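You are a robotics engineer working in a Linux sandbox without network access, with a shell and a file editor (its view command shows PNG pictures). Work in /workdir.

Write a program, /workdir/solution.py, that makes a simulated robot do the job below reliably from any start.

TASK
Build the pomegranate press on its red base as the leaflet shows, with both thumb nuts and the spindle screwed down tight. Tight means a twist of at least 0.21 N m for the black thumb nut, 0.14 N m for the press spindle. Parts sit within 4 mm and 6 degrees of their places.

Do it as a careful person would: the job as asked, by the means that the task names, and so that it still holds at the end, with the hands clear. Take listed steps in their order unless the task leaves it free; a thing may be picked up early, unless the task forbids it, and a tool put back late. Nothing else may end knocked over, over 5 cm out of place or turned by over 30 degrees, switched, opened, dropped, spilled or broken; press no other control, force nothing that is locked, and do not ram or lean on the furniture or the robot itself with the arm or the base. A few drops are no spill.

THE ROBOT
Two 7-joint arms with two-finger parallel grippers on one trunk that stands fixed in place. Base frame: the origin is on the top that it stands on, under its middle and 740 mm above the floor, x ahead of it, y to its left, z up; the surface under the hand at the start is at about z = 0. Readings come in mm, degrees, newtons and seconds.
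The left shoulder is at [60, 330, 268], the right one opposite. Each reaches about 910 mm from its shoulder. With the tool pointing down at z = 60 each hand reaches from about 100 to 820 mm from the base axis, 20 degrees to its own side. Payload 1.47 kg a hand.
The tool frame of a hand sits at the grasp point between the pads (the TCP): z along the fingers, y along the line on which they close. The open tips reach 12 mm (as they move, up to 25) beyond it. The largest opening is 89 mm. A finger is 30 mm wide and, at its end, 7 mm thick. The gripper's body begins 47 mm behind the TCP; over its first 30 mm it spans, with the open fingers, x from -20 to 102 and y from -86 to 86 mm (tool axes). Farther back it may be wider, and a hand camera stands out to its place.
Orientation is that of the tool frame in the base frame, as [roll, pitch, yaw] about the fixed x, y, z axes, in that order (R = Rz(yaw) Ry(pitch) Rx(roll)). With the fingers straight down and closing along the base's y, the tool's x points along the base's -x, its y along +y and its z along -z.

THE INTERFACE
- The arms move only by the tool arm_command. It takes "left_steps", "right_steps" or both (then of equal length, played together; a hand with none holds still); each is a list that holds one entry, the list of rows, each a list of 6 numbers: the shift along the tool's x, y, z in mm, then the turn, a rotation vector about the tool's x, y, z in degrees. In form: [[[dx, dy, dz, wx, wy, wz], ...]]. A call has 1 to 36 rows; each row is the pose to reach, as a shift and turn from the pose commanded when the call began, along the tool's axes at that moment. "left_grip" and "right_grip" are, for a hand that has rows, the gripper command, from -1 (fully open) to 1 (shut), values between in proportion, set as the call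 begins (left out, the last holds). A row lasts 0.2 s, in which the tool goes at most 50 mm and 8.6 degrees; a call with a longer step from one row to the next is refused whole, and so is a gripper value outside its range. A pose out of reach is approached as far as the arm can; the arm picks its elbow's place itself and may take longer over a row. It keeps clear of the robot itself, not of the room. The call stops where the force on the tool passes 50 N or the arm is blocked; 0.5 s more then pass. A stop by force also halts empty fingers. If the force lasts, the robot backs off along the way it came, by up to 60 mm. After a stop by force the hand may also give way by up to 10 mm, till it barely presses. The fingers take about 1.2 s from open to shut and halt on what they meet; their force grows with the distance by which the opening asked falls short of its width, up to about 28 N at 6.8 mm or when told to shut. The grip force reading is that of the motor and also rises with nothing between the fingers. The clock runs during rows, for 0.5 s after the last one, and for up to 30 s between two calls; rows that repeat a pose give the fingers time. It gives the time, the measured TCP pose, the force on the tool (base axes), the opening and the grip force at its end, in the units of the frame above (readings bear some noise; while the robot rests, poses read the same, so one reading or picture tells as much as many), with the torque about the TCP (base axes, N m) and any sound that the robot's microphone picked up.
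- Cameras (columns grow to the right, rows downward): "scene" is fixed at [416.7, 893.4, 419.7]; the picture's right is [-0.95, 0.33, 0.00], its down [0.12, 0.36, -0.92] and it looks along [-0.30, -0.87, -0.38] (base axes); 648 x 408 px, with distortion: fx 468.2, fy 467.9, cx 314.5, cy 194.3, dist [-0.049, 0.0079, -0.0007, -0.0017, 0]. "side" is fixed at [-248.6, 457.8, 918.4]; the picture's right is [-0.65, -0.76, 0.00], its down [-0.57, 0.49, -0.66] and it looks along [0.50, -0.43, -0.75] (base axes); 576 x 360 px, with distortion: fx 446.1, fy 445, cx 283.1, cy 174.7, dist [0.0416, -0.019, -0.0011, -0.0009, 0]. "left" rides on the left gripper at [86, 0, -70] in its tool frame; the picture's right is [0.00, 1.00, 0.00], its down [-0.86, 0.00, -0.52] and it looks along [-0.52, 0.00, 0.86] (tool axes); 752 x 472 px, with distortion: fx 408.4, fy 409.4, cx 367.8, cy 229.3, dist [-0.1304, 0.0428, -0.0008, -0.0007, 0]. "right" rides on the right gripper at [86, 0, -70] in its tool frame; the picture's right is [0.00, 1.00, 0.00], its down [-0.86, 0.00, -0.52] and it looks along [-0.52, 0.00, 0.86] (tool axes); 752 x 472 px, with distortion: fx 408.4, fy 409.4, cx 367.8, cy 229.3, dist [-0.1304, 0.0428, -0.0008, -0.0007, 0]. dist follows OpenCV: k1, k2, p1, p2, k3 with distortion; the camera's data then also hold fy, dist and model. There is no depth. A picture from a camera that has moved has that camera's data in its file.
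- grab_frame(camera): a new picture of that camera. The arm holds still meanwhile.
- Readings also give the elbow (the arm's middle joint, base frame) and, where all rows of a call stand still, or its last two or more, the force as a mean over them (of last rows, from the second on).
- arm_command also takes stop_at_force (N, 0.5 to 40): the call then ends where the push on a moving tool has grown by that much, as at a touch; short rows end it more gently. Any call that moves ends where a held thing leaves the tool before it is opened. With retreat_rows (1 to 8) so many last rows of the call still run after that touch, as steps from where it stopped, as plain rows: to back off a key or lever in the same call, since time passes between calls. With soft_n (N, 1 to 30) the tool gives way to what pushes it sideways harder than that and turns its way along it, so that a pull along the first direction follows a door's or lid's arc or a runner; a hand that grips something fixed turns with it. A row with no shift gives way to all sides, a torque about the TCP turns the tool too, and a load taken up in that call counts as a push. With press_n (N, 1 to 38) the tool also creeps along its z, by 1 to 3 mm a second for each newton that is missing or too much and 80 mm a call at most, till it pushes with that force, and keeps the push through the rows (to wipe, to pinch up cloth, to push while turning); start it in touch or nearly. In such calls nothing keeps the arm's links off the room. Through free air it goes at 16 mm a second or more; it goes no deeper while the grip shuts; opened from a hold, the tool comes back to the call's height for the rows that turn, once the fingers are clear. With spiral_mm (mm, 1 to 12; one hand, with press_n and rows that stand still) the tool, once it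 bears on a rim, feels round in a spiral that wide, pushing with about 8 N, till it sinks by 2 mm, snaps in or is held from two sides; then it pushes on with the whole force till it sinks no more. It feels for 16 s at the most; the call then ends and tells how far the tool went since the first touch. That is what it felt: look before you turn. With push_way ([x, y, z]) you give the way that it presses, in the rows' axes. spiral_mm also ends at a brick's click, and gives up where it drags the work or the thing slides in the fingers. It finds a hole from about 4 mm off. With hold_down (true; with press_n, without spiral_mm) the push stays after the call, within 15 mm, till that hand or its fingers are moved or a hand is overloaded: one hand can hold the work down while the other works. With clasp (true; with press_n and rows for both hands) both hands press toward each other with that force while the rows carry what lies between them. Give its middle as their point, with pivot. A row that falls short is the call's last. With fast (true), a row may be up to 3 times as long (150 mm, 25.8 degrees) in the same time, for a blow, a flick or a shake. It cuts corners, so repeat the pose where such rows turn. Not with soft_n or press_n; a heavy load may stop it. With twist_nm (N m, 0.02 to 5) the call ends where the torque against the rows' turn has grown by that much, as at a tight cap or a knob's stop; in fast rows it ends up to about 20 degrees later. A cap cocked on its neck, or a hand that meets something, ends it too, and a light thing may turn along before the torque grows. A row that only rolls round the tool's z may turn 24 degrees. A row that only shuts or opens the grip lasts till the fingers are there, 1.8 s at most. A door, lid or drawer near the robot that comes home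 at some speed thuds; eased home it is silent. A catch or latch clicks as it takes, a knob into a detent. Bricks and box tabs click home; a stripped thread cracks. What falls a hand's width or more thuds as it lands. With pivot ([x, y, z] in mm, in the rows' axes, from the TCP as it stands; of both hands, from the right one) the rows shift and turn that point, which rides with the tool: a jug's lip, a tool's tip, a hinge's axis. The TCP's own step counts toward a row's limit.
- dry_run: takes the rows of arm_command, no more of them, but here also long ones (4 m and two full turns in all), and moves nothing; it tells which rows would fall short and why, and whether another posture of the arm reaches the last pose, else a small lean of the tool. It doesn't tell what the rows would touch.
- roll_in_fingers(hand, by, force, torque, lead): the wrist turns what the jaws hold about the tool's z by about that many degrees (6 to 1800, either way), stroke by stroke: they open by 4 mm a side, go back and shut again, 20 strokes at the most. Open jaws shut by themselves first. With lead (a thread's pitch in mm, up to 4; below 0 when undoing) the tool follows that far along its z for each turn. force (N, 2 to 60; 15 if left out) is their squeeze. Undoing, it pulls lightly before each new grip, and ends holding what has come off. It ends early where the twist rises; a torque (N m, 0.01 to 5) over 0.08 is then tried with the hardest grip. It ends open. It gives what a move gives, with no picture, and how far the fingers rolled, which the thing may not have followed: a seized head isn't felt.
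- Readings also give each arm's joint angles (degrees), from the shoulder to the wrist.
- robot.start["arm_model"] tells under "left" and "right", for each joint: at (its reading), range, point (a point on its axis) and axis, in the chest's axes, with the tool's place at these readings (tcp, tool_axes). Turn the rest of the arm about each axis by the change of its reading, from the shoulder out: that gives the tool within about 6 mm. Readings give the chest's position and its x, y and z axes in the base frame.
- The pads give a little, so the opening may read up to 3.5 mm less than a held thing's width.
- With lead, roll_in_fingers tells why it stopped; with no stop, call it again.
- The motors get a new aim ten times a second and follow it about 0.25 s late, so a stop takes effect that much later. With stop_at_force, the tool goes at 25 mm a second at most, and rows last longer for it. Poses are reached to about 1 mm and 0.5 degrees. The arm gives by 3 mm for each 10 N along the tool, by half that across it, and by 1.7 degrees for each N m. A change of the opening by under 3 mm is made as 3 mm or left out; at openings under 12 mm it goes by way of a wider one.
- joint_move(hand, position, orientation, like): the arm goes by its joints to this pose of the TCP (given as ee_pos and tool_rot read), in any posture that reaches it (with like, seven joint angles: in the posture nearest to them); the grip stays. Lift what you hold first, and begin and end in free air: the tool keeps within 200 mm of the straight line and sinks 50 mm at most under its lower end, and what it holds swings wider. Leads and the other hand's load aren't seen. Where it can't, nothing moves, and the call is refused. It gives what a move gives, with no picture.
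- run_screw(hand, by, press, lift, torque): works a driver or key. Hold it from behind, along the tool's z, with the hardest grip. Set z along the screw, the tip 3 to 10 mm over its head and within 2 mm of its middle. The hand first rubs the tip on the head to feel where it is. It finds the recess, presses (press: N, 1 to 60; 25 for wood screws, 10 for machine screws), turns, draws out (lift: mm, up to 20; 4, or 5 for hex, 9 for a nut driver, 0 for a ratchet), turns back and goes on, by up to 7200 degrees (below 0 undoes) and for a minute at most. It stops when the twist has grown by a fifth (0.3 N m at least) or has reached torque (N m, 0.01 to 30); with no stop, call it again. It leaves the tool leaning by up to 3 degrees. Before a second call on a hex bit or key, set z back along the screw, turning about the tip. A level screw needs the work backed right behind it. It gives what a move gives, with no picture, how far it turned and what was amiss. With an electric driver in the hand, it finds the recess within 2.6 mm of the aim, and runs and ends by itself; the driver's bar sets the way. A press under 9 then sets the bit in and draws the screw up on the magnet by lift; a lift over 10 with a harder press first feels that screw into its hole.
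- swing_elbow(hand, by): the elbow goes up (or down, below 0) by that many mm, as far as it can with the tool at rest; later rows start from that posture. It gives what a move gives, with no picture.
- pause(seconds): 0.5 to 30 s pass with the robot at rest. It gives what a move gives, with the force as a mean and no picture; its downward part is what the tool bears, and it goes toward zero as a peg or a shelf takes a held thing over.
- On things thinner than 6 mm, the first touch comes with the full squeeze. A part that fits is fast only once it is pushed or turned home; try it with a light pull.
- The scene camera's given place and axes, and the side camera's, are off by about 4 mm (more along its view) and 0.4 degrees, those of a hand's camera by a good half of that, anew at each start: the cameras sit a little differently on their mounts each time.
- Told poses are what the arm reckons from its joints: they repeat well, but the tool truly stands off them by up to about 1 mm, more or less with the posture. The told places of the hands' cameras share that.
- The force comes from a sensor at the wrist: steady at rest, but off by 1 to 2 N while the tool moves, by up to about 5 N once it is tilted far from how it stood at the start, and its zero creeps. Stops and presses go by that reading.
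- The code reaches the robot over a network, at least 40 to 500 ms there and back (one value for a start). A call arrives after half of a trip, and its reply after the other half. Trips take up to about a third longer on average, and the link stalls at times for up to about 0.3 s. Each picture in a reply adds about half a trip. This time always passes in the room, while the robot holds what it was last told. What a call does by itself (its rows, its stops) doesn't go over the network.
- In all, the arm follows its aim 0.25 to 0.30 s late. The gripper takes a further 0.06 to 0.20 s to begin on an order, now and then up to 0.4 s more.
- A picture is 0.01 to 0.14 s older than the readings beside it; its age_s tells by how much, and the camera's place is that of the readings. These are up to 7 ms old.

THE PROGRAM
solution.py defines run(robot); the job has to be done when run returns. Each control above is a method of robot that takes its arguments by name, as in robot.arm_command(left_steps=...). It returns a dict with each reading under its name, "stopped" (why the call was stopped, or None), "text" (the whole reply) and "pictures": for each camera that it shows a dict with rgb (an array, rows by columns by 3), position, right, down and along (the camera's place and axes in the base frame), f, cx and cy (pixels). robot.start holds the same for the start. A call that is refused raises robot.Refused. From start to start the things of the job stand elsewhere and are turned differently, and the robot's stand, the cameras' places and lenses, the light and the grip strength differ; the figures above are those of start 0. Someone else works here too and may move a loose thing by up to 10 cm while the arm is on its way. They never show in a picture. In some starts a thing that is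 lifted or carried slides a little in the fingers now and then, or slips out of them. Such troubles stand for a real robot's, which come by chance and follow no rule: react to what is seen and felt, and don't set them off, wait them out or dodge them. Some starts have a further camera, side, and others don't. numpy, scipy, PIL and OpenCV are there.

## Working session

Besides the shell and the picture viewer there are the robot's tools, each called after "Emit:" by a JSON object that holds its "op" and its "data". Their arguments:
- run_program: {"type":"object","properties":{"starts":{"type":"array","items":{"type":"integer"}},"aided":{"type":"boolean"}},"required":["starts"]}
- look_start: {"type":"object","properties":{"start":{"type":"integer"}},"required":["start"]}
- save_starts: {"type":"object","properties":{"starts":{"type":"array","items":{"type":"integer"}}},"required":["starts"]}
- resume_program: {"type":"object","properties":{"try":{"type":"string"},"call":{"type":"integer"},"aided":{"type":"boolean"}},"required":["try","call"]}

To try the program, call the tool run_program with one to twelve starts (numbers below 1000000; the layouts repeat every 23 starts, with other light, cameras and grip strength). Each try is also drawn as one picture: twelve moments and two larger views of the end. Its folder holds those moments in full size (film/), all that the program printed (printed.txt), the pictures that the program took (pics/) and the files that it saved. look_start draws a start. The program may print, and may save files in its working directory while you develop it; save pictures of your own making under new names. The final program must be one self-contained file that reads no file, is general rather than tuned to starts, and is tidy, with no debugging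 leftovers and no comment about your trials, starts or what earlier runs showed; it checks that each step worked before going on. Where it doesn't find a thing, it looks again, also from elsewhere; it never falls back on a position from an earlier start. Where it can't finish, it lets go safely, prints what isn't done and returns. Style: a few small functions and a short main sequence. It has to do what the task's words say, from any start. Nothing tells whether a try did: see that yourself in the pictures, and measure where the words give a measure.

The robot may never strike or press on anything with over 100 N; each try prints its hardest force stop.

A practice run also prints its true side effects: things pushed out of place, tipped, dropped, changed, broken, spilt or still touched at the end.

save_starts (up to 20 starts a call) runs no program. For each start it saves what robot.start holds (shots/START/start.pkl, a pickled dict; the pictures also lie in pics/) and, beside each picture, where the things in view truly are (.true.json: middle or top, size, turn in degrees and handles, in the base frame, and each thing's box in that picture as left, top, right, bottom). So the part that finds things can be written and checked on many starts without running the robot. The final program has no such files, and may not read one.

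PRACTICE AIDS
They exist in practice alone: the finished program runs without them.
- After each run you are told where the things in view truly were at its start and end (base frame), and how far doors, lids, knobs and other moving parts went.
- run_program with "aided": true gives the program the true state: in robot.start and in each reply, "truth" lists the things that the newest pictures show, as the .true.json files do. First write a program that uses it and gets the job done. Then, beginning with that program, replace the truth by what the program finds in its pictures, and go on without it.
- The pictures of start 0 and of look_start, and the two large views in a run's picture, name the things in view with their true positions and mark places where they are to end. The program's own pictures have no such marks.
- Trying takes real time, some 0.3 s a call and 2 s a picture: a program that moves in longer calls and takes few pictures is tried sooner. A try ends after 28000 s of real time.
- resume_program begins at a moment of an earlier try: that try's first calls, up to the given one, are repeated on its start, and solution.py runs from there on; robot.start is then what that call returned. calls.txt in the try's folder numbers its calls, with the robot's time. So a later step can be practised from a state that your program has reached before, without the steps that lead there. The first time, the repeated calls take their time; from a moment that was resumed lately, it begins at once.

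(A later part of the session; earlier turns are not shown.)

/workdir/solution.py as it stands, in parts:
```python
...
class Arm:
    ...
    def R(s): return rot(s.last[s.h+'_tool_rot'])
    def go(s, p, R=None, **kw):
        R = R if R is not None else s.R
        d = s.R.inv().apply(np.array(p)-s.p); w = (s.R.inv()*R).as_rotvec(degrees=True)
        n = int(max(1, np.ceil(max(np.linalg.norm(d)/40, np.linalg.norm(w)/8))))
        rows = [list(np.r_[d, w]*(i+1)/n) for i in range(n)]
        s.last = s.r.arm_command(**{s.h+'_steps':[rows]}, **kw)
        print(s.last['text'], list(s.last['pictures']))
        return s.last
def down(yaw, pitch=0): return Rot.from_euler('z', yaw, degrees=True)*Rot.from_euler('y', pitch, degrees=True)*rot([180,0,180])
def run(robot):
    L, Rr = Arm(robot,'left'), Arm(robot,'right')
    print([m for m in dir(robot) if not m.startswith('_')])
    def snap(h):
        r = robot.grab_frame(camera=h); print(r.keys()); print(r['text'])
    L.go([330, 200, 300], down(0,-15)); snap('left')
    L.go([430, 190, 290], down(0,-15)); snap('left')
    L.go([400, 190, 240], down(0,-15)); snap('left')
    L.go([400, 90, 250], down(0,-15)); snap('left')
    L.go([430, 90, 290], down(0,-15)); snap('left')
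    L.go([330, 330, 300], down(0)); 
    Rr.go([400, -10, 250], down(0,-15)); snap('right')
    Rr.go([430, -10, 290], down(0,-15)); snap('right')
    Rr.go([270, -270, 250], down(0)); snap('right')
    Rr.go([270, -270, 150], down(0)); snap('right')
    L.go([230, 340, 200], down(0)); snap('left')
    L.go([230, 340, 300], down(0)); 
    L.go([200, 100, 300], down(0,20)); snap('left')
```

View /workdir/tmp/a.png

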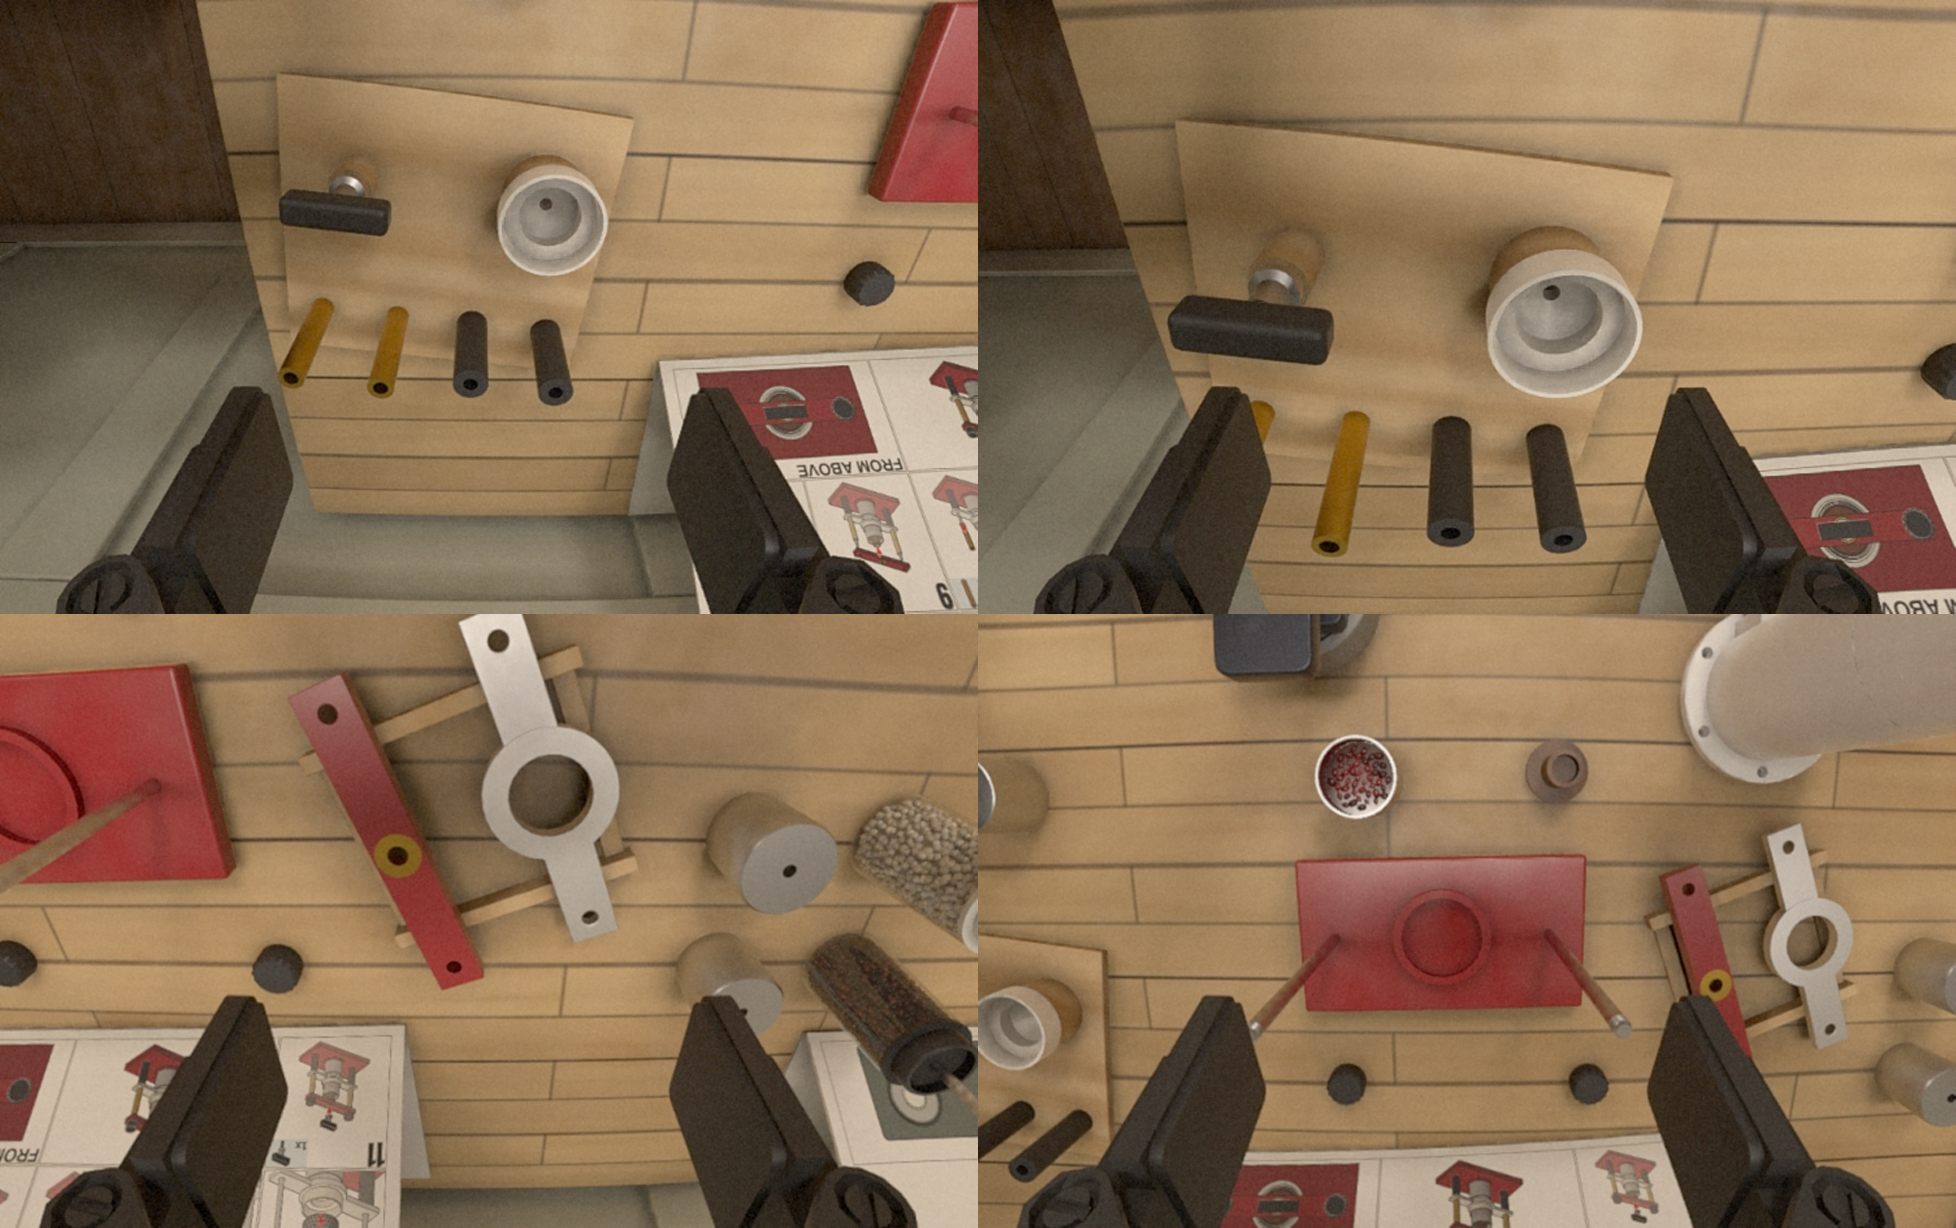

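```bash
cd /workdir; cat > dev/cams.py <<'E'
import pickle,numpy as np
from scipy.spatial.transform import Rotation as Rot
np.set_printoptions(precision=3,suppress=True,linewidth=200)
for s in range(0,25,2):
    st=pickle.load(open(f'shots/{s}/start.pkl','rb'))
    for h in ('left','right'):
        p=st['pictures'][h]; R=Rot.from_euler('xyz',st[h+'_tool_rot'],degrees=True).inv()
        print(s,h,p['rgb'].shape,p['f'],p['fy'],p['cx'],p['cy'],p['dist'][:2],R.apply(p['position']-np.array(st[h+'_ee_pos'])),R.apply(p['along']),p['rgb'].mean((0,1)).round(),st[h+'_grip_width'], np.array(st[h+'_joint angles']).round())
E
python3 dev/cams.py
python3 - <<'E'
s=open('/workdir/solution.py').read()
s=s[:s.index('def run')]
s=s.replace("print(s.last['text'], list(s.last['pictures']))","print(s.h,s.p,s.last[s.h+'_tool_rot'],s.last[s.h+'_joint angles'],s.last['stopped'],[l for l in s.last['text'].split('\\n') if 'reach' in l], s.last[s.h+'_grip_width'])")
s+='''
def run(robot):
    L, Rr = Arm(robot,'left'), Arm(robot,'right')
    def snap(h): robot.grab_frame(camera=h)
    print(robot.start['truth'])
    L.go([330, 200, 330], down(0))
    Rr.go([330, -130, 400], down(45))
    Rr.go([330, -130, 480], down(90,-60)); snap('right')
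    L.go([330, 200, 330], down(0), left_grip=1); L.go([330, 200, 330], down(0)); snap('right'); snap('left')
    L.go([330, 200, 330], down(-90)); snap('right')
    L.go([330, 200, 330], down(-90), left_grip=0); L.go([330, 200, 330], down(-90)); snap('right'); snap('left')
    L.go([330, 200, 330], down(-90), left_grip=-1); L.go([330, 200, 330], down(-90)); snap('right'); snap('left')
    L.go([330, 200, 330], down(-135)); snap('right')
    L.go([330, 200, 330], down(0))
    L.go([330, 200, 330], down(90)); snap('right')
    r=robot.dry_run(left_steps=[[[0,0,0,0,0,90],[0,0,0,0,0,180],[0,0,0,0,0,270]]]); print(r)
    r=robot.dry_run(left_steps=[[[0,0,0,0,0,-90],[0,0,0,0,0,-180],[0,0,0,0,0,-270]]]); print(r)
'''
open('/workdir/solution.py','w').write(s)
E
```

```text
0 left (472, 752, 3) 408.4 409.4 367.8 229.3 [-0.13   0.043] [ 84.778   0.248 -69.948] [-0.517  0.001  0.856] [112.  89.  65.] 88.8 [  80.  -47.  -46.  128.  -32.   89. -134.]
0 right (472, 752, 3) 408.4 409.4 367.8 229.3 [-0.13   0.043] [ 85.3     0.051 -70.9  ] [-0.516  0.001  0.856] [137. 113.  86.] 88.8 [  44.  -14.   -5.  113.   -1.   80. -141.]
2 left (472, 752, 3) 408.4 409.4 367.8 229.3 [-0.13   0.043] [ 86.323   0.328 -69.85 ] [-0.516  0.002  0.857] [119.  99.  81.] 88.9 [  56.  -44.  -32.  130.  -22.   89. -148.]
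2 right (472, 752, 3) 408.4 409.4 367.8 229.3 [-0.13   0.043] [ 86.324  -0.074 -70.749] [-0.517  0.002  0.856] [124. 104.  83.] 88.9 [  39.  -12.   -0.  112.   -0.   80. -141.]
4 left (472, 752, 3) 408.4 409.4 367.8 229.3 [-0.13   0.043] [ 85.299   0.749 -69.6  ] [-0.517  0.001  0.856] [104.  92.  72.] 88.7 [-39. -13.  22. 115.   5.  77. 161.]
4 right (472, 752, 3) 408.4 409.4 367.8 229.3 [-0.13   0.043] [ 85.8     0.852 -71.103] [-0.517  0.001  0.856] [110.  97.  80.] 88.7 [  21.    5.   16.  108.   -2.   68. -143.]
6 left (472, 752, 3) 408.4 409.4 367.8 229.3 [-0.13   0.043] [ 85.101   0.309 -69.602] [-0.515  0.     0.857] [112.  89.  69.] 88.9 [  80.  -62.  -39.  126.  -35.  106. -132.]
6 right (472, 752, 3) 408.4 409.4 367.8 229.3 [-0.13   0.043] [ 84.998   0.45  -70.702] [-0.514  0.     0.858] [125. 103.  76.] 88.9 [  42.  -13.   -4.  120.   -1.   74. -141.]
8 left (472, 752, 3) 408.4 409.4 367.8 229.3 [-0.13   0.043] [ 86.601   0.549 -69.8  ] [-0.516 -0.002  0.856] [87. 71. 55.] 88.8 [  63.  -44.  -46.  126.  -30.   88. -153.]
8 right (472, 752, 3) 408.4 409.4 367.8 229.3 [-0.13   0.043] [ 86.6   0.2 -70.6] [-0.516 -0.001  0.857] [104.  83.  64.] 88.8 [  39.  -13.   -1.  112.   -0.   80. -142.]
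10 left (472, 752, 3) 408.4 409.4 367.8 229.3 [-0.13   0.043] [ 85.878  -0.9   -69.85 ] [-0.517 -0.     0.856] [122.  98.  77.] 88.7 [  72.  -45.  -40.  124.  -27.   93. -140.]
10 right (472, 752, 3) 408.4 409.4 367.8 229.3 [-0.13   0.043] [ 85.498  -0.949 -71.1  ] [-0.518  0.001  0.855] [125. 104.  83.] 88.7 [  29.    4.    8.   98.   -0.   78. -143.]
12 left (472, 752, 3) 408.4 409.4 367.8 229.3 [-0.13   0.043] [ 85.799  -0.55  -69.9  ] [-0.518 -0.001  0.855] [109.  95.  74.] 89.0 [-31. -19.   9. 130.   3.  69. 156.]
12 right (472, 752, 3) 408.4 409.4 367.8 229.3 [-0.13   0.043] [ 86.1  -0.7 -70.6] [-0.518 -0.     0.855] [93. 84. 68.] 89.0 [  25.    7.   14.  104.   -2.   70. -141.]
14 left (472, 752, 3) 408.4 409.4 367.8 229.3 [-0.13   0.043] [ 85.278   0.6   -69.949] [-0.516  0.001  0.857] [116.  92.  68.] 88.8 [-41. -28.  22. 130.  10.  77. 156.]
14 right (472, 752, 3) 408.4 409.4 367.8 229.3 [-0.13   0.043] [ 85.301   0.628 -70.801] [-0.517  0.     0.856] [114.  96.  77.] 88.8 [  33.   11.    9.   94.   -2.   75. -138.]
16 left (472, 752, 3) 408.4 409.4 367.8 229.3 [-0.13   0.043] [ 86.5     0.535 -69.298] [-0.517 -0.     0.856] [99. 83. 61.] 88.7 [-82. -20.  60. 115.  18.  76. 152.]
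16 right (472, 752, 3) 408.4 409.4 367.8 229.3 [-0.13   0.043] [ 86.3    -0.101 -71.   ] [-0.517  0.001  0.856] [118.  96.  72.] 88.7 [  37.  -11.    2.  110.    0.   82. -141.]
18 left (472, 752, 3) 408.4 409.4 367.8 229.3 [-0.13   0.043] [ 86.199  -0.75  -69.8  ] [-0.518 -0.     0.856] [101.  94.  76.] 88.8 [-86. -22.  59. 110.  19.  81. 149.]
18 right (472, 752, 3) 408.4 409.4 367.8 229.3 [-0.13   0.043] [ 85.8    -0.576 -70.901] [-0.517 -0.001  0.856] [106.  90.  71.] 88.8 [  27.    6.   11.   89.   -1.   85. -141.]
20 left (472, 752, 3) 408.4 409.4 367.8 229.3 [-0.13   0.043] [ 84.779  -0.479 -69.449] [-0.517 -0.     0.856] [106.  89.  69.] 88.8 [-78. -23.  52. 123.  18.  72. 146.]
20 right (472, 752, 3) 408.4 409.4 367.8 229.3 [-0.13   0.043] [ 84.653   0.028 -71.096] [-0.516  0.     0.857] [98. 86. 71.] 88.8 [  36.   10.    5.   87.   -1.   83. -139.]
22 left (472, 752, 3) 408.4 409.4 367.8 229.3 [-0.13   0.043] [ 85.2  -0.3 -69.9] [-0.518 -0.001  0.856] [104.  91.  70.] 89.0 [-38. -12.  22. 113.   5.  79. 162.]
22 right (472, 752, 3) 408.4 409.4 367.8 229.3 [-0.13   0.043] [ 85.001  -0.128 -70.9  ] [-0.518 -0.002  0.855] [121.  99.  76.] 89.0 [  37.   -8.    4.  110.    1.   78. -139.]
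24 left (472, 752, 3) 408.4 409.4 367.8 229.3 [-0.13   0.043] [ 86.48    0.076 -69.751] [-0.516  0.001  0.856] [102.  84.  64.] 88.8 [  58.  -39.  -32.  123.  -19.   91. -148.]
24 right (472, 752, 3) 408.4 409.4 367.8 229.3 [-0.13   0.043] [ 86.1  -0.3 -70.9] [-0.517  0.001  0.856] [110.  90.  69.] 88.8 [  27.    2.    7.  112.   -0.   66. -146.]
```

Emit:
{"op": "run_program", "data": {"starts": [7], "aided": true}}

```text
start 7: the program ran to its end; ended at 28 s after 25 calls; force stops 0; side effects: none; picture: runs/004_start7/film.png
truly, at the start (base frame, mm): red press base middle [256.0, 90.0, 97.0], turned -101.0 degrees; steel juice beaker middle [99.0, -224.0, 26.0], turned -173.0 degrees; black spacer middle [376.0, -198.0, 42.0], turned 178.0 degrees; brass spacer middle [372.0, -304.0, 48.0], turned 178.0 degrees; black spacer middle [374.0, -251.0, 42.0], turned 178.0 degrees; brass spacer middle [370.0, -357.0, 48.0], turned 178.0 degrees; funnel bridge middle [257.0, 358.0, 18.0], turned -32.0 degrees; white drip spout middle [276.0, -214.0, 34.0], turned 178.0 degrees; seed basket middle [95.0, 77.0, 25.0], turned 151.0 degrees; wooden plunger middle [90.0, 161.0, 17.0], turned -177.0 degrees; red crossbar middle [213.0, 285.0, 21.0], turned -32.0 degrees; black thumb nut middle [375.0, 212.0, 9.0], turned 177.0 degrees; black thumb nut middle [376.0, 77.0, 9.0], turned 177.0 degrees; press spindle middle [271.0, -329.0, 46.0], turned -92.0 degrees; steel mill crown middle [365.0, 500.0, 25.0], turned -180.0 degrees; leaflet middle [518.0, 153.0, 133.0], turned -93.0 degrees
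truly, at the end (base frame, mm): red press base middle [256.0, 90.0, 97.0], turned -101.0 degrees; steel juice beaker middle [99.0, -224.0, 26.0], turned -173.0 degrees; black spacer middle [376.0, -198.0, 42.0], turned 178.0 degrees; brass spacer middle [372.0, -304.0, 48.0], turned 178.0 degrees; black spacer middle [374.0, -251.0, 42.0], turned 178.0 degrees; brass spacer middle [370.0, -357.0, 48.0], turned 178.0 degrees; funnel bridge middle [257.0, 358.0, 18.0], turned -32.0 degrees; white drip spout middle [276.0, -214.0, 34.0], turned 178.0 degrees; seed basket middle [95.0, 77.0, 25.0], turned 151.0 degrees; wooden plunger middle [90.0, 161.0, 17.0], turned -177.0 degrees; red crossbar middle [213.0, 285.0, 21.0], turned -32.0 degrees; black thumb nut middle [375.0, 212.0, 9.0], turned 177.0 degrees; black thumb nut middle [376.0, 77.0, 9.0], turned 177.0 degrees; press spindle middle [271.0, -329.0, 46.0], turned -92.0 degrees; leaflet middle [518.0, 153.0, 133.0], turned -93.0 degrees; bar rest middle [236.0, 324.0, 7.0], turned -32.0 degrees
}, {'name': 'bar rest', 'centre': [236.0, 324.0, 7.0], 'size': [126.0, 150.0, 14.0], 'yaw': -32.0, 'tilt': 0, 'foot_top_z': [0.0, 14.0]}], 'pictures': {}}
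{'stopped': None, 'text': 'every row is in reach', 'every row is in reach': '', 'truth': [{'name': 'red press base', 'centre': [256.0, 90.0, 97.0], 'size': [210.0, 115.0, 194.0], 'yaw': -101.0, 'tilt': 0, 'foot_top_z': [0.0, 194.0]}, {'name': 'steel juice beaker', 'centre': [99.0, -224.0, 26.0], 'size': [56.0, 56.0, 52.0], 'yaw': -173.0, 'tilt': 0, 'foot_top_z': [0.0, 52.0]}, {'name': 'black spacer', 'centre': [376.0, -198.0, 42.0], 'size': [22.0, 22.0, 66.0], 'yaw': 178.0, 'tilt': 0, 'foot_top_z': [9.0, 75.0]}, {'name': 'brass spacer', 'centre': [372.0, -304.0, 48.0], 'size': [16.0, 16.0, 78.0], 'yaw': 178.0, 'tilt': 0, 'foot_top_z': [9.0, 87.0]}, {'name': 'black spacer', 'centre': [374.0, -251.0, 42.0], 'size': [22.0, 22.0, 66.0], 'yaw': 178.0, 'tilt': 0, 'foot_top_z': [9.0, 75.0]}, {'name': 'brass spacer', 'centre': [370.0, -357.0, 48.0], 'size': [16.0, 16.0, 78.0], 'yaw': 178.0, 'tilt': 0, 'foot_top_z': [9.0, 87.0]}, {'name': 'funnel bridge', 'centre': [257.0, 358.0, 18.0], 'size': [184.0, 70.0, 10.0], 'yaw': -32.0, 'tilt': 0, 'foot_top_z': [13.0, 23.0]}, {'name': 'white drip spout', 'centre': [276.0, -214.0, 34.0], 'size': [60.0, 60.0, 44.0], 'yaw': 178.0, 'tilt': 0, 'foot_top_z': [12.0, 56.0]}, {'name': 'seed basket', 'centre': [95.0, 77.0, 25.0], 'size': [52.0, 52.0, 50.0], 'yaw': 151.0, 'tilt': 0, 'foot_top_z': [0.0, 50.0]}, {'name': 'wooden plunger', 'centre': [90.0, 161.0, 17.0], 'size': [45.0, 45.0, 34.0], 'yaw': -177.0, 'tilt': 0, 'foot_top_z': [0.0, 34.0]}, {'name': 'red crossbar', 'centre': [213.0, 285.0, 21.0], 'size': [184.0, 28.0, 14.0], 'yaw': -32.0, 'tilt': 0, 'foot_top_z': [14.0, 28.0]}, {'name': 'black thumb nut', 'centre': [375.0, 212.0, 9.0], 'size': [30.0, 30.0, 18.0], 'yaw': 177.0, 'tilt': 0, 'foot_top_z': [0.0, 18.0]}, {'name': 'black thumb nut',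 'centre': [376.0, 77.0, 9.0], 'size': [30.0, 30.0, 18.0], 'yaw': 177.0, 'tilt': 0, 'foot_top_z': [0.0, 18.0]}, {'name': 'press spindle', 'centre': [271.0, -329.0, 46.0], 'size': [56.0, 21.0, 67.0], 'yaw': -92.0, 'tilt': 0, 'foot_top_z': [12.0, 79.0]}, {'name': 'leaflet', 'centre': [518.0, 153.0, 133.0], 'size': [420.0, 193.0, 265.0], 'yaw': -93.0, 'tilt': 0, 'foot_top_z': [0.0, 265.0]}, {'name': 'bar rest', 'centre': [236.0, 324.0, 7.0], 'size': [126.0, 150.0, 14.0], 'yaw': -32.0, 'tilt': 0, 'foot_top_z': [0.0, 14.0]}], 'pictures': {}}
```

```bash
cd /workdir; grep -v truth runs/004_start7/printed.txt | tail -n +2| cut -c1-250; ls runs/004_start7/pics | grep png; cat > dev/m.py <<'E'
import sys,cv2,numpy as np
def bright(im,g=0.7): return np.clip(255*(im/255.)**g,0,255).astype('uint8')
def montage(ims,cols,scale=1,out='/workdir/tmp/a.png',g=0.7):
    ims=[cv2.imread(i) if isinstance(i,str) else i for i in ims]
    ims=[cv2.resize(bright(i,g),None,fx=scale,fy=scale,interpolation=cv2.INTER_CUBIC if scale>1 else cv2.INTER_AREA) for i in ims]
    h=max(i.shape[0] for i in ims); w=max(i.shape[1] for i in ims)
    rows=-(-len(ims)//cols); M=np.zeros((rows*h,cols*w,3),'uint8')
    for k,i in enumerate(ims): M[k//cols*h:k//cols*h+i.shape[0],k%cols*w:k%cols*w+i.shape[1]]=i
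    cv2.imwrite(out,M)
if __name__=='__main__':
    montage(sys.argv[3:],int(sys.argv[1]),float(sys.argv[2]))
E
python3 dev/m.py 2 1.2 $(ls runs/004_start7/pics/*right.png | tail -n +2 | sed -n '1p;2p;3p;5p;6p;7p')
```

```text
left [330.2 199.8 329.4] [179.9, 0.2, 180.0] [90.7, -53.0, -39.5, 129.2, -30.9, 95.6, -119.0] None [] 88.8
right [ 330.8 -130.2  400.8] [179.8, 0.0, -134.9] [112.9, -46.4, -43.7, 110.4, -30.9, 104.4, -154.1] None [] 88.8
right [ 328.4 -124.2  488.6] [179.2, 59.1, -91.2] [138.1, -106.8, -23.8, 128.3, -58.4, 91.4, -175.1] stopped in row 10 (right hand): the arm was blocked (upper arm on something outside); the commanded pose is now the measured one [] 88.8
left [330.5 200.2 330.7] [180.0, 0.1, 180.0] [90.7, -53.1, -39.5, 129.0, -30.8, 95.7, -119.1] None [] 12.5
left [329.3 200.3 329.7] [180.0, 0.1, 180.0] [90.5, -53.2, -39.4, 129.4, -30.8, 95.6, -119.0] None [] 0.0
left [330.7 199.6 329.9] [-179.8, 0.2, 89.9] [136.7, -88.8, -37.0, 123.0, -52.8, 131.0, -175.4] None [] 0.0
left [330.  200.  330.4] [-179.8, 0.1, 89.9] [138.2, -89.8, -36.2, 122.8, -53.1, 132.5, -174.1] None [] 44.4
left [329.8 200.  329.1] [179.6, -0.3, 89.9] [139.7, -90.7, -35.6, 123.0, -53.9, 133.9, -173.0] None [] 44.4
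left [329.8 199.9 330.6] [-179.7, 0.1, 90.3] [139.5, -90.7, -35.6, 122.6, -53.4, 133.6, -172.8] None [] 88.8
left [329.8 199.9 330.5] [179.8, 0.2, 89.8] [139.5, -90.9, -35.4, 122.9, -53.7, 133.7, -173.3] None [] 88.8
left [329.9 199.9 329.3] [-180.0, 0.1, 67.5] [166.1, -104.0, -20.0, 118.4, -56.3, 156.4, -175.3] None ["left hand out of reach, approached as far as the arm can: row 4 (row 4: the arm would meet the robot's body; short by 0.0 mm and 7.0 degrees)"] 88
left [330.5 200.3 330.3] [179.6, -0.2, -179.6] [134.5, -86.8, -38.0, 123.1, -52.0, 129.3, -86.4] None [] 88.8
left [329.9 199.6 329.6] [-179.9, 0.0, -90.0] [113.7, -70.4, -42.9, 126.6, -43.4, 110.7, -12.1] None [] 88.8
000_left.png
000_right.png
000_scene.png
000_side.png
005_right.png
008_right.png
009_left.png
012_right.png
015_right.png
016_left.png
020_right.png
021_left.png
023_right.png
027_right.png
```

View /workdir/tmp/a.png

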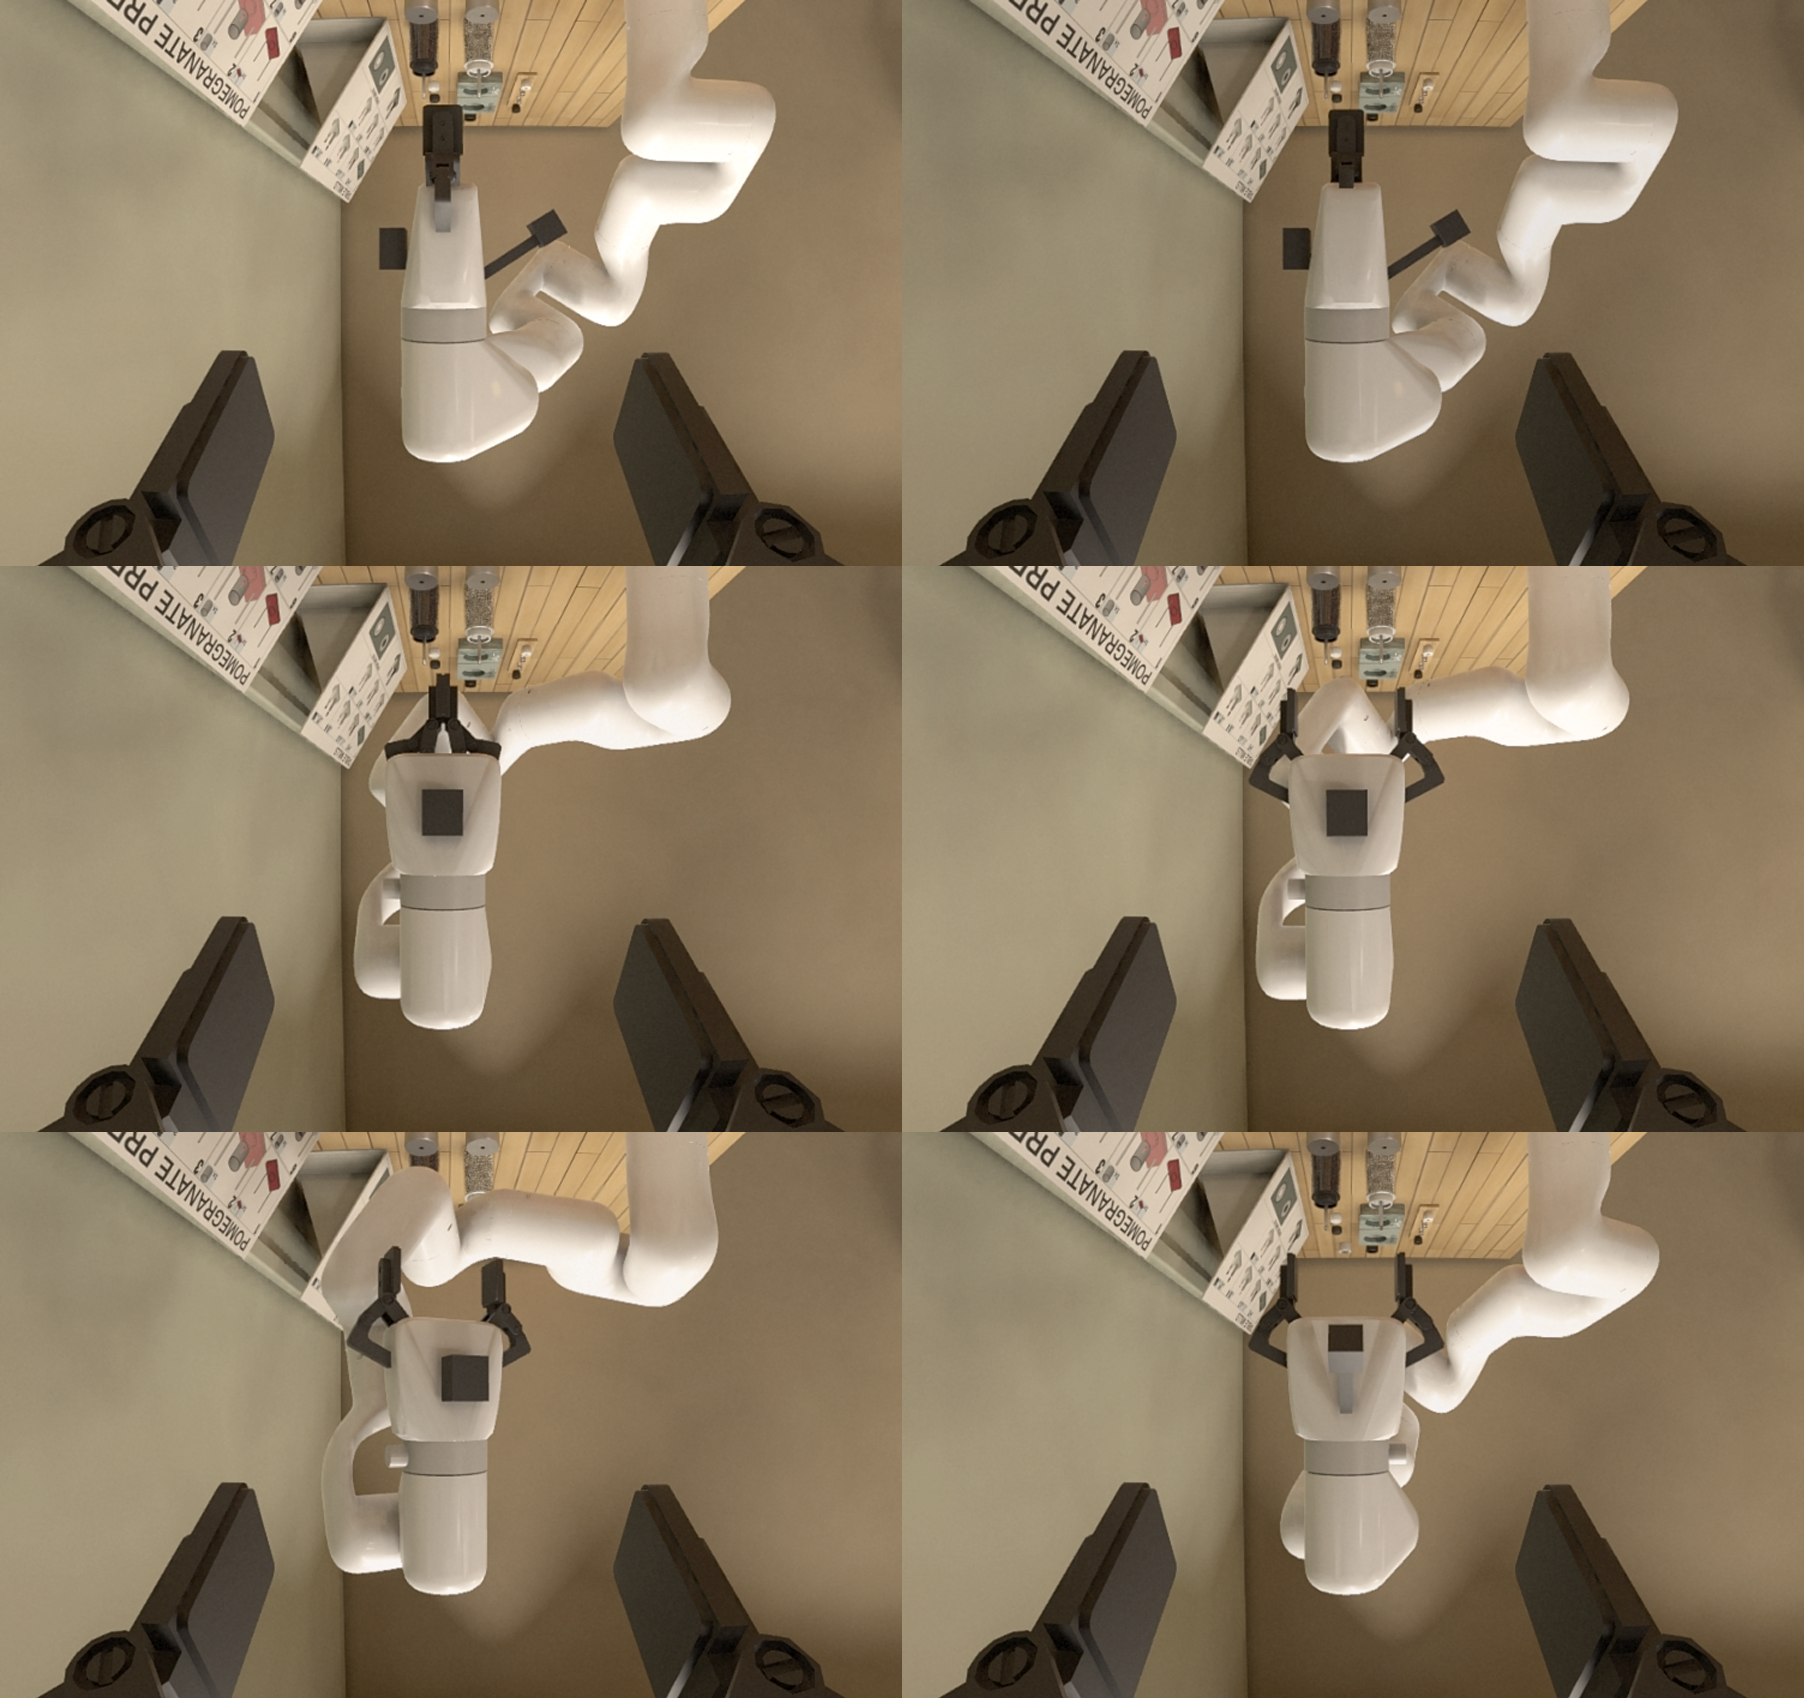

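```bash
cd /workdir; python3 dev/m.py 3 1.1 shots/{3,7,10,12,15,20}/pics/000_side.png shots/{15,18,21}/pics/000_scene.png; python3 - <<'E'
import pickle
for s in (3,7,10,12,15,20):
    st=pickle.load(open(f'/workdir/shots/{s}/start.pkl','rb')); print(s,st['pictures']['side']['position'])
E
```

```text
3 [-321.7 1015.7  919.3]
7 [-263.  -366.9  936.5]
10 [-151.9  526.3  919.5]
12 [-142.6 1123.7  852.3]
15 [-287.2  492.6  922.9]
20 [ -79.2   81.3 1139.8]
```

View /workdir/tmp/a.png

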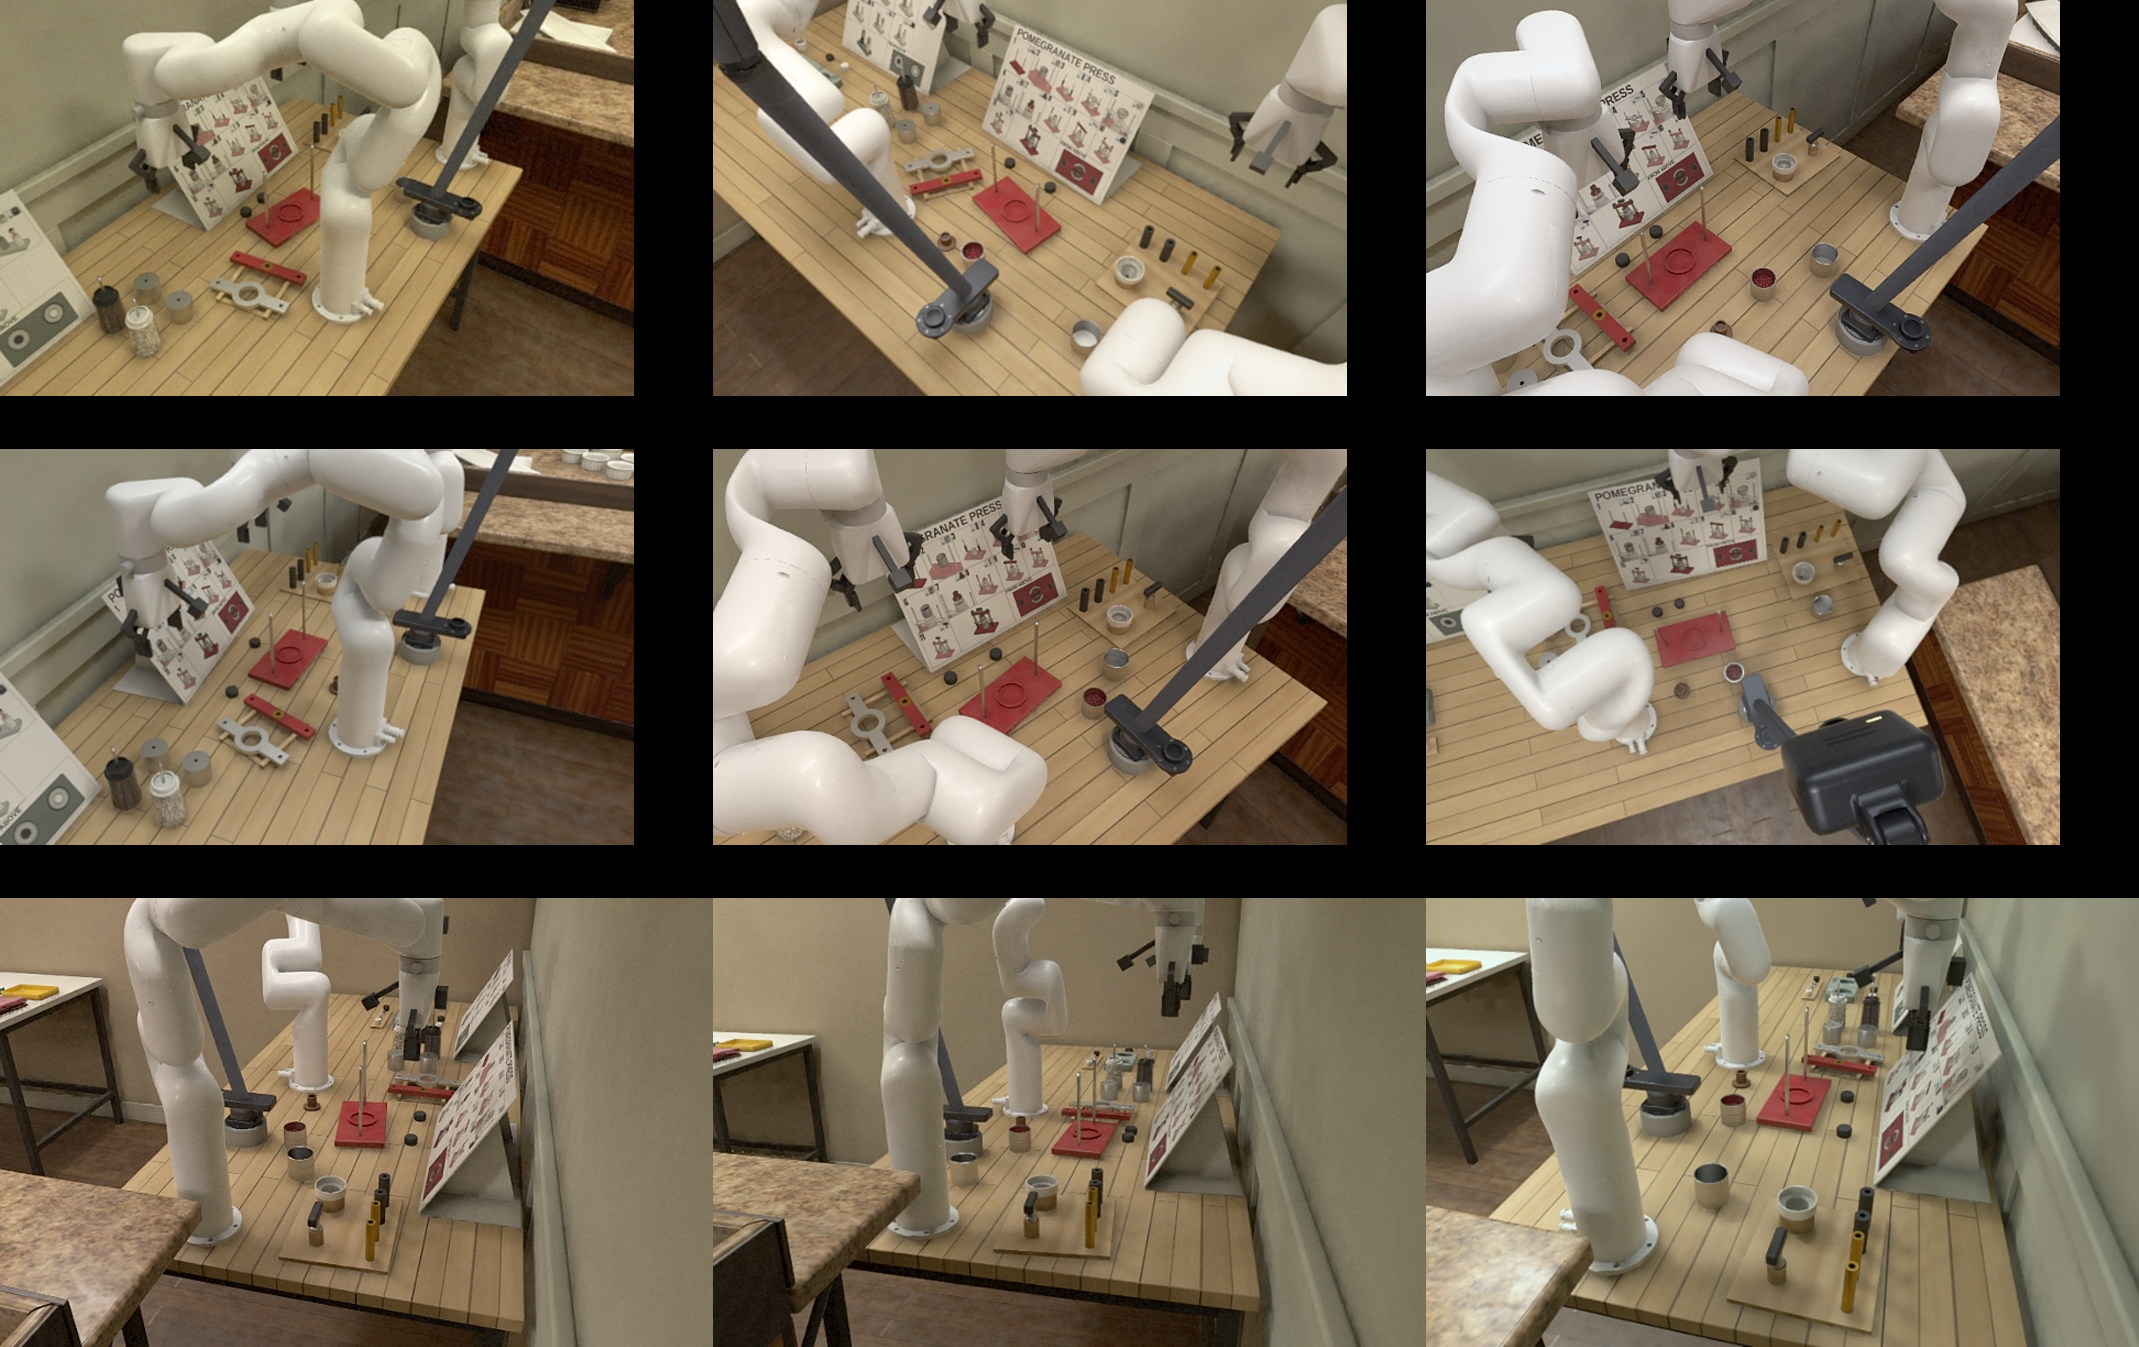

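```bash
cd /workdir; cat > dev/kin.py <<'E'
import numpy as np
from scipy.spatial.transform import Rotation as Rot
def rot(rpy): return Rot.from_euler('xyz', rpy, degrees=True).as_matrix()
def rz(a): return rot([0,0,a])
def down(yaw, pitch=0): return rz(yaw)@rot([0,pitch,0])@rot([180,0,180])
class Chain:
    def __init__(s,start,h):
        m=start['arm_model'][h]; c=np.array(start['chest position'])
        s.at=np.array(m['at']); s.rng=np.array(m['range']); s.pt=np.array(m['point'])+c; s.ax=np.array(m['axis']); s.ax/=np.linalg.norm(s.ax,axis=1)[:,None]
        s.tcp=np.array(m['tcp'])+c; s.R=np.array(m['tool_axes']).T
    def fk(s,q):
        R=np.eye(3); t=np.zeros(3); P=[];A=[]
        Rs=Rot.from_rotvec(s.ax*(np.array(q)-s.at)[:,None],degrees=True).as_matrix()
        for p,a,r in zip(s.pt,s.ax,Rs):
            P.append(R@p+t); A.append(R@a)
            t=R@(p-r@p)+t; R=R@r
        return R@s.tcp+t, R@s.R, np.array(P), np.array(A)
    def ik(s,p,R,q,fix=2):
        q=np.array(q,float)
        for _ in range(60):
            p0,R0,P,A=s.fk(q)
            e=np.r_[(p-p0)/300,Rot.from_matrix(R@R0.T).as_rotvec()]
            if np.linalg.norm(e)<1e-4: return q
            J=np.vstack([np.cross(A,p0-P).T/300,A.T]); J[:,fix]=0
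            d=np.degrees(J.T@np.linalg.solve(J@J.T+1e-4*np.eye(6),e))
            q+=d*min(1,25/np.abs(d).max())
        return None
if __name__=='__main__':
    import pickle
    np.set_printoptions(precision=1,suppress=True,linewidth=200)
    st=pickle.load(open('/workdir/shots/0/start.pkl','rb'))
    for h in ('left','right'):
        c=Chain(st,h); p,R,P,A=c.fk(np.zeros(7)); print(h,p,R.round(2)); print(P,A.round(2))
    c=Chain(st,'left')
    for r in (160,180,200,240,300,400,600,700):
      for z in (25,120,300):
        print(r,z,c.ik(np.array([60+r,330,z]),down(90),[0,-20,0,120,0,70,0]),c.ik(np.array([60+r,330,z]),down(90),[0,20,0,120,180,-20,0]))
E
python3 dev/kin.py
```

```text
left [ -41.2  330.2 1150.2] [[-1. -0. -0.]
 [ 0. -1.  0.]
 [-0.  0.  1.]]
[[  59.9  330.2  267.9]
 [  59.9  330.2  267.9]
 [  60.   330.2  560.9]
 [ 112.4  330.3  560.9]
 [  34.9  330.2  903.3]
 [  34.9  330.2  903.3]
 [ -41.2  330.2 1000.4]] [[ 0.  0. -1.]
 [ 0.  1.  0.]
 [ 0.  0. -1.]
 [ 0.  1. -0.]
 [ 0. -0. -1.]
 [ 0.  1. -0.]
 [ 0. -0. -1.]]
right [ -41.  -329.8 1150.1] [[-1.  0. -0.]
 [-0. -1.  0.]
 [-0.  0.  1.]]
[[  59.9 -329.8  267.9]
 [  59.9 -329.8  267.9]
 [  59.9 -329.8  560.9]
 [ 112.4 -329.8  560.9]
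 [  34.9 -329.8  903.4]
 [  34.9 -329.8  903.4]
 [ -41.  -329.8 1000.3]] [[ 0.  0.  1.]
 [-0.  1.  0.]
 [ 0. -0.  1.]
 [-0.  1. -0.]
 [-0.  0.  1.]
 [-0.  1. -0.]
 [-0.  0.  1.]]
160 25 [  0.1 -46.3   0.  191.4  -0.   34.9 -89.9] [  0.1  -2.5   0.  161.2 180.  -21.3  90.1]
160 120 [  0.1 -73.2   0.  181.8  -0.   71.3 -89.9] [  0.1 -21.2   0.  157.4 180.  -43.9  90.1]
160 300 [  0.1 -66.6   0.  150.3  -0.   96.2 -89.9] [  0.1 -32.9   0.  134.9 180.  -78.   90.1]
180 25 [  0.  -35.    0.  187.1  -0.   27.9 -89.9] [  0.1   0.7   0.  157.3 180.  -22.   90.1]
180 120 [  0.  -63.2   0.  179.1  -0.   64.1 -89.9] [  0.1 -16.9   0.  153.7 180.  -43.2  90.1]
180 300 [  0.1 -62.    0.  149.1  -0.   92.9 -89.9] [  0.1 -28.8   0.  132.  180.  -76.7  90.1]
200 25 [  0.  -27.1   0.  183.   -0.   24.1 -89.9] [  0.1   3.7   0.  153.4 180.  -23.   90.1]
200 120 [  0.  -54.5   0.  176.2  -0.   58.3 -89.9] [  0.1 -12.8   0.  149.9 180.  -42.8  90.1]
200 300 [  0.  -57.4   0.  147.5  -0.   89.9 -89.9] [  0.1 -24.7   0.  129.  180.  -75.8  90.1]
240 25 [  0.  -16.1   0.  175.2  -0.   20.9 -90. ] [  0.    9.4   0.  145.3 180.  -25.3  90. ]
240 120 [  0.  -40.3   0.  169.9  -0.   50.4 -90. ] [  0.   -5.2   0.  142.2 180.  -43.   90.1]
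240 300 [  0.  -48.4   0.  143.8  -0.   84.6 -90. ] [  0.1 -16.8   0.  122.3 180.  -74.5  90.1]
300 25 [  0.   -4.5   0.  163.6  -0.   20.9 -90. ] [  0.   17.7   0.  132.6 180.  -29.7  90. ]
300 120 [  0.  -24.    0.  159.5  -0.   44.5 -90. ] [  0.    5.3   0.  129.8 180.  -44.9  90. ]
300 300 [  0.  -35.4   0.  136.6  -0.   78.8 -90. ] [  0.   -5.3   0.  110.9 180.  -74.4  90. ]
400 25 [  0.   10.5   0.  143.7  -0.   25.8 -90. ] [  0.   32.    0.  108.8 180.  -39.1  90. ]
400 120 [  0.   -3.8   0.  140.6   0.   43.1 -90. ] [  0.   22.3   0.  106.2 180.  -51.6  90. ]
400 300 [  0.  -15.3   0.  120.9  -0.   74.4 -90. ] [  0.   14.7   0.   86.6 180.  -78.7  90. ]
600 25 [  0.   39.7   0.   95.5   0.   44.9 -90. ] None
600 120 [  0.   31.    0.   92.6   0.   56.4 -90. ] None
600 300 [  0.   25.8   0.   70.7   0.   83.5 -90. ] None
700 25 [  0.   62.2   0.   54.8   0.   63.  -90. ] None
700 120 [  0.   56.5   0.   49.3   0.   74.2 -90. ] None
700 300 None None
```

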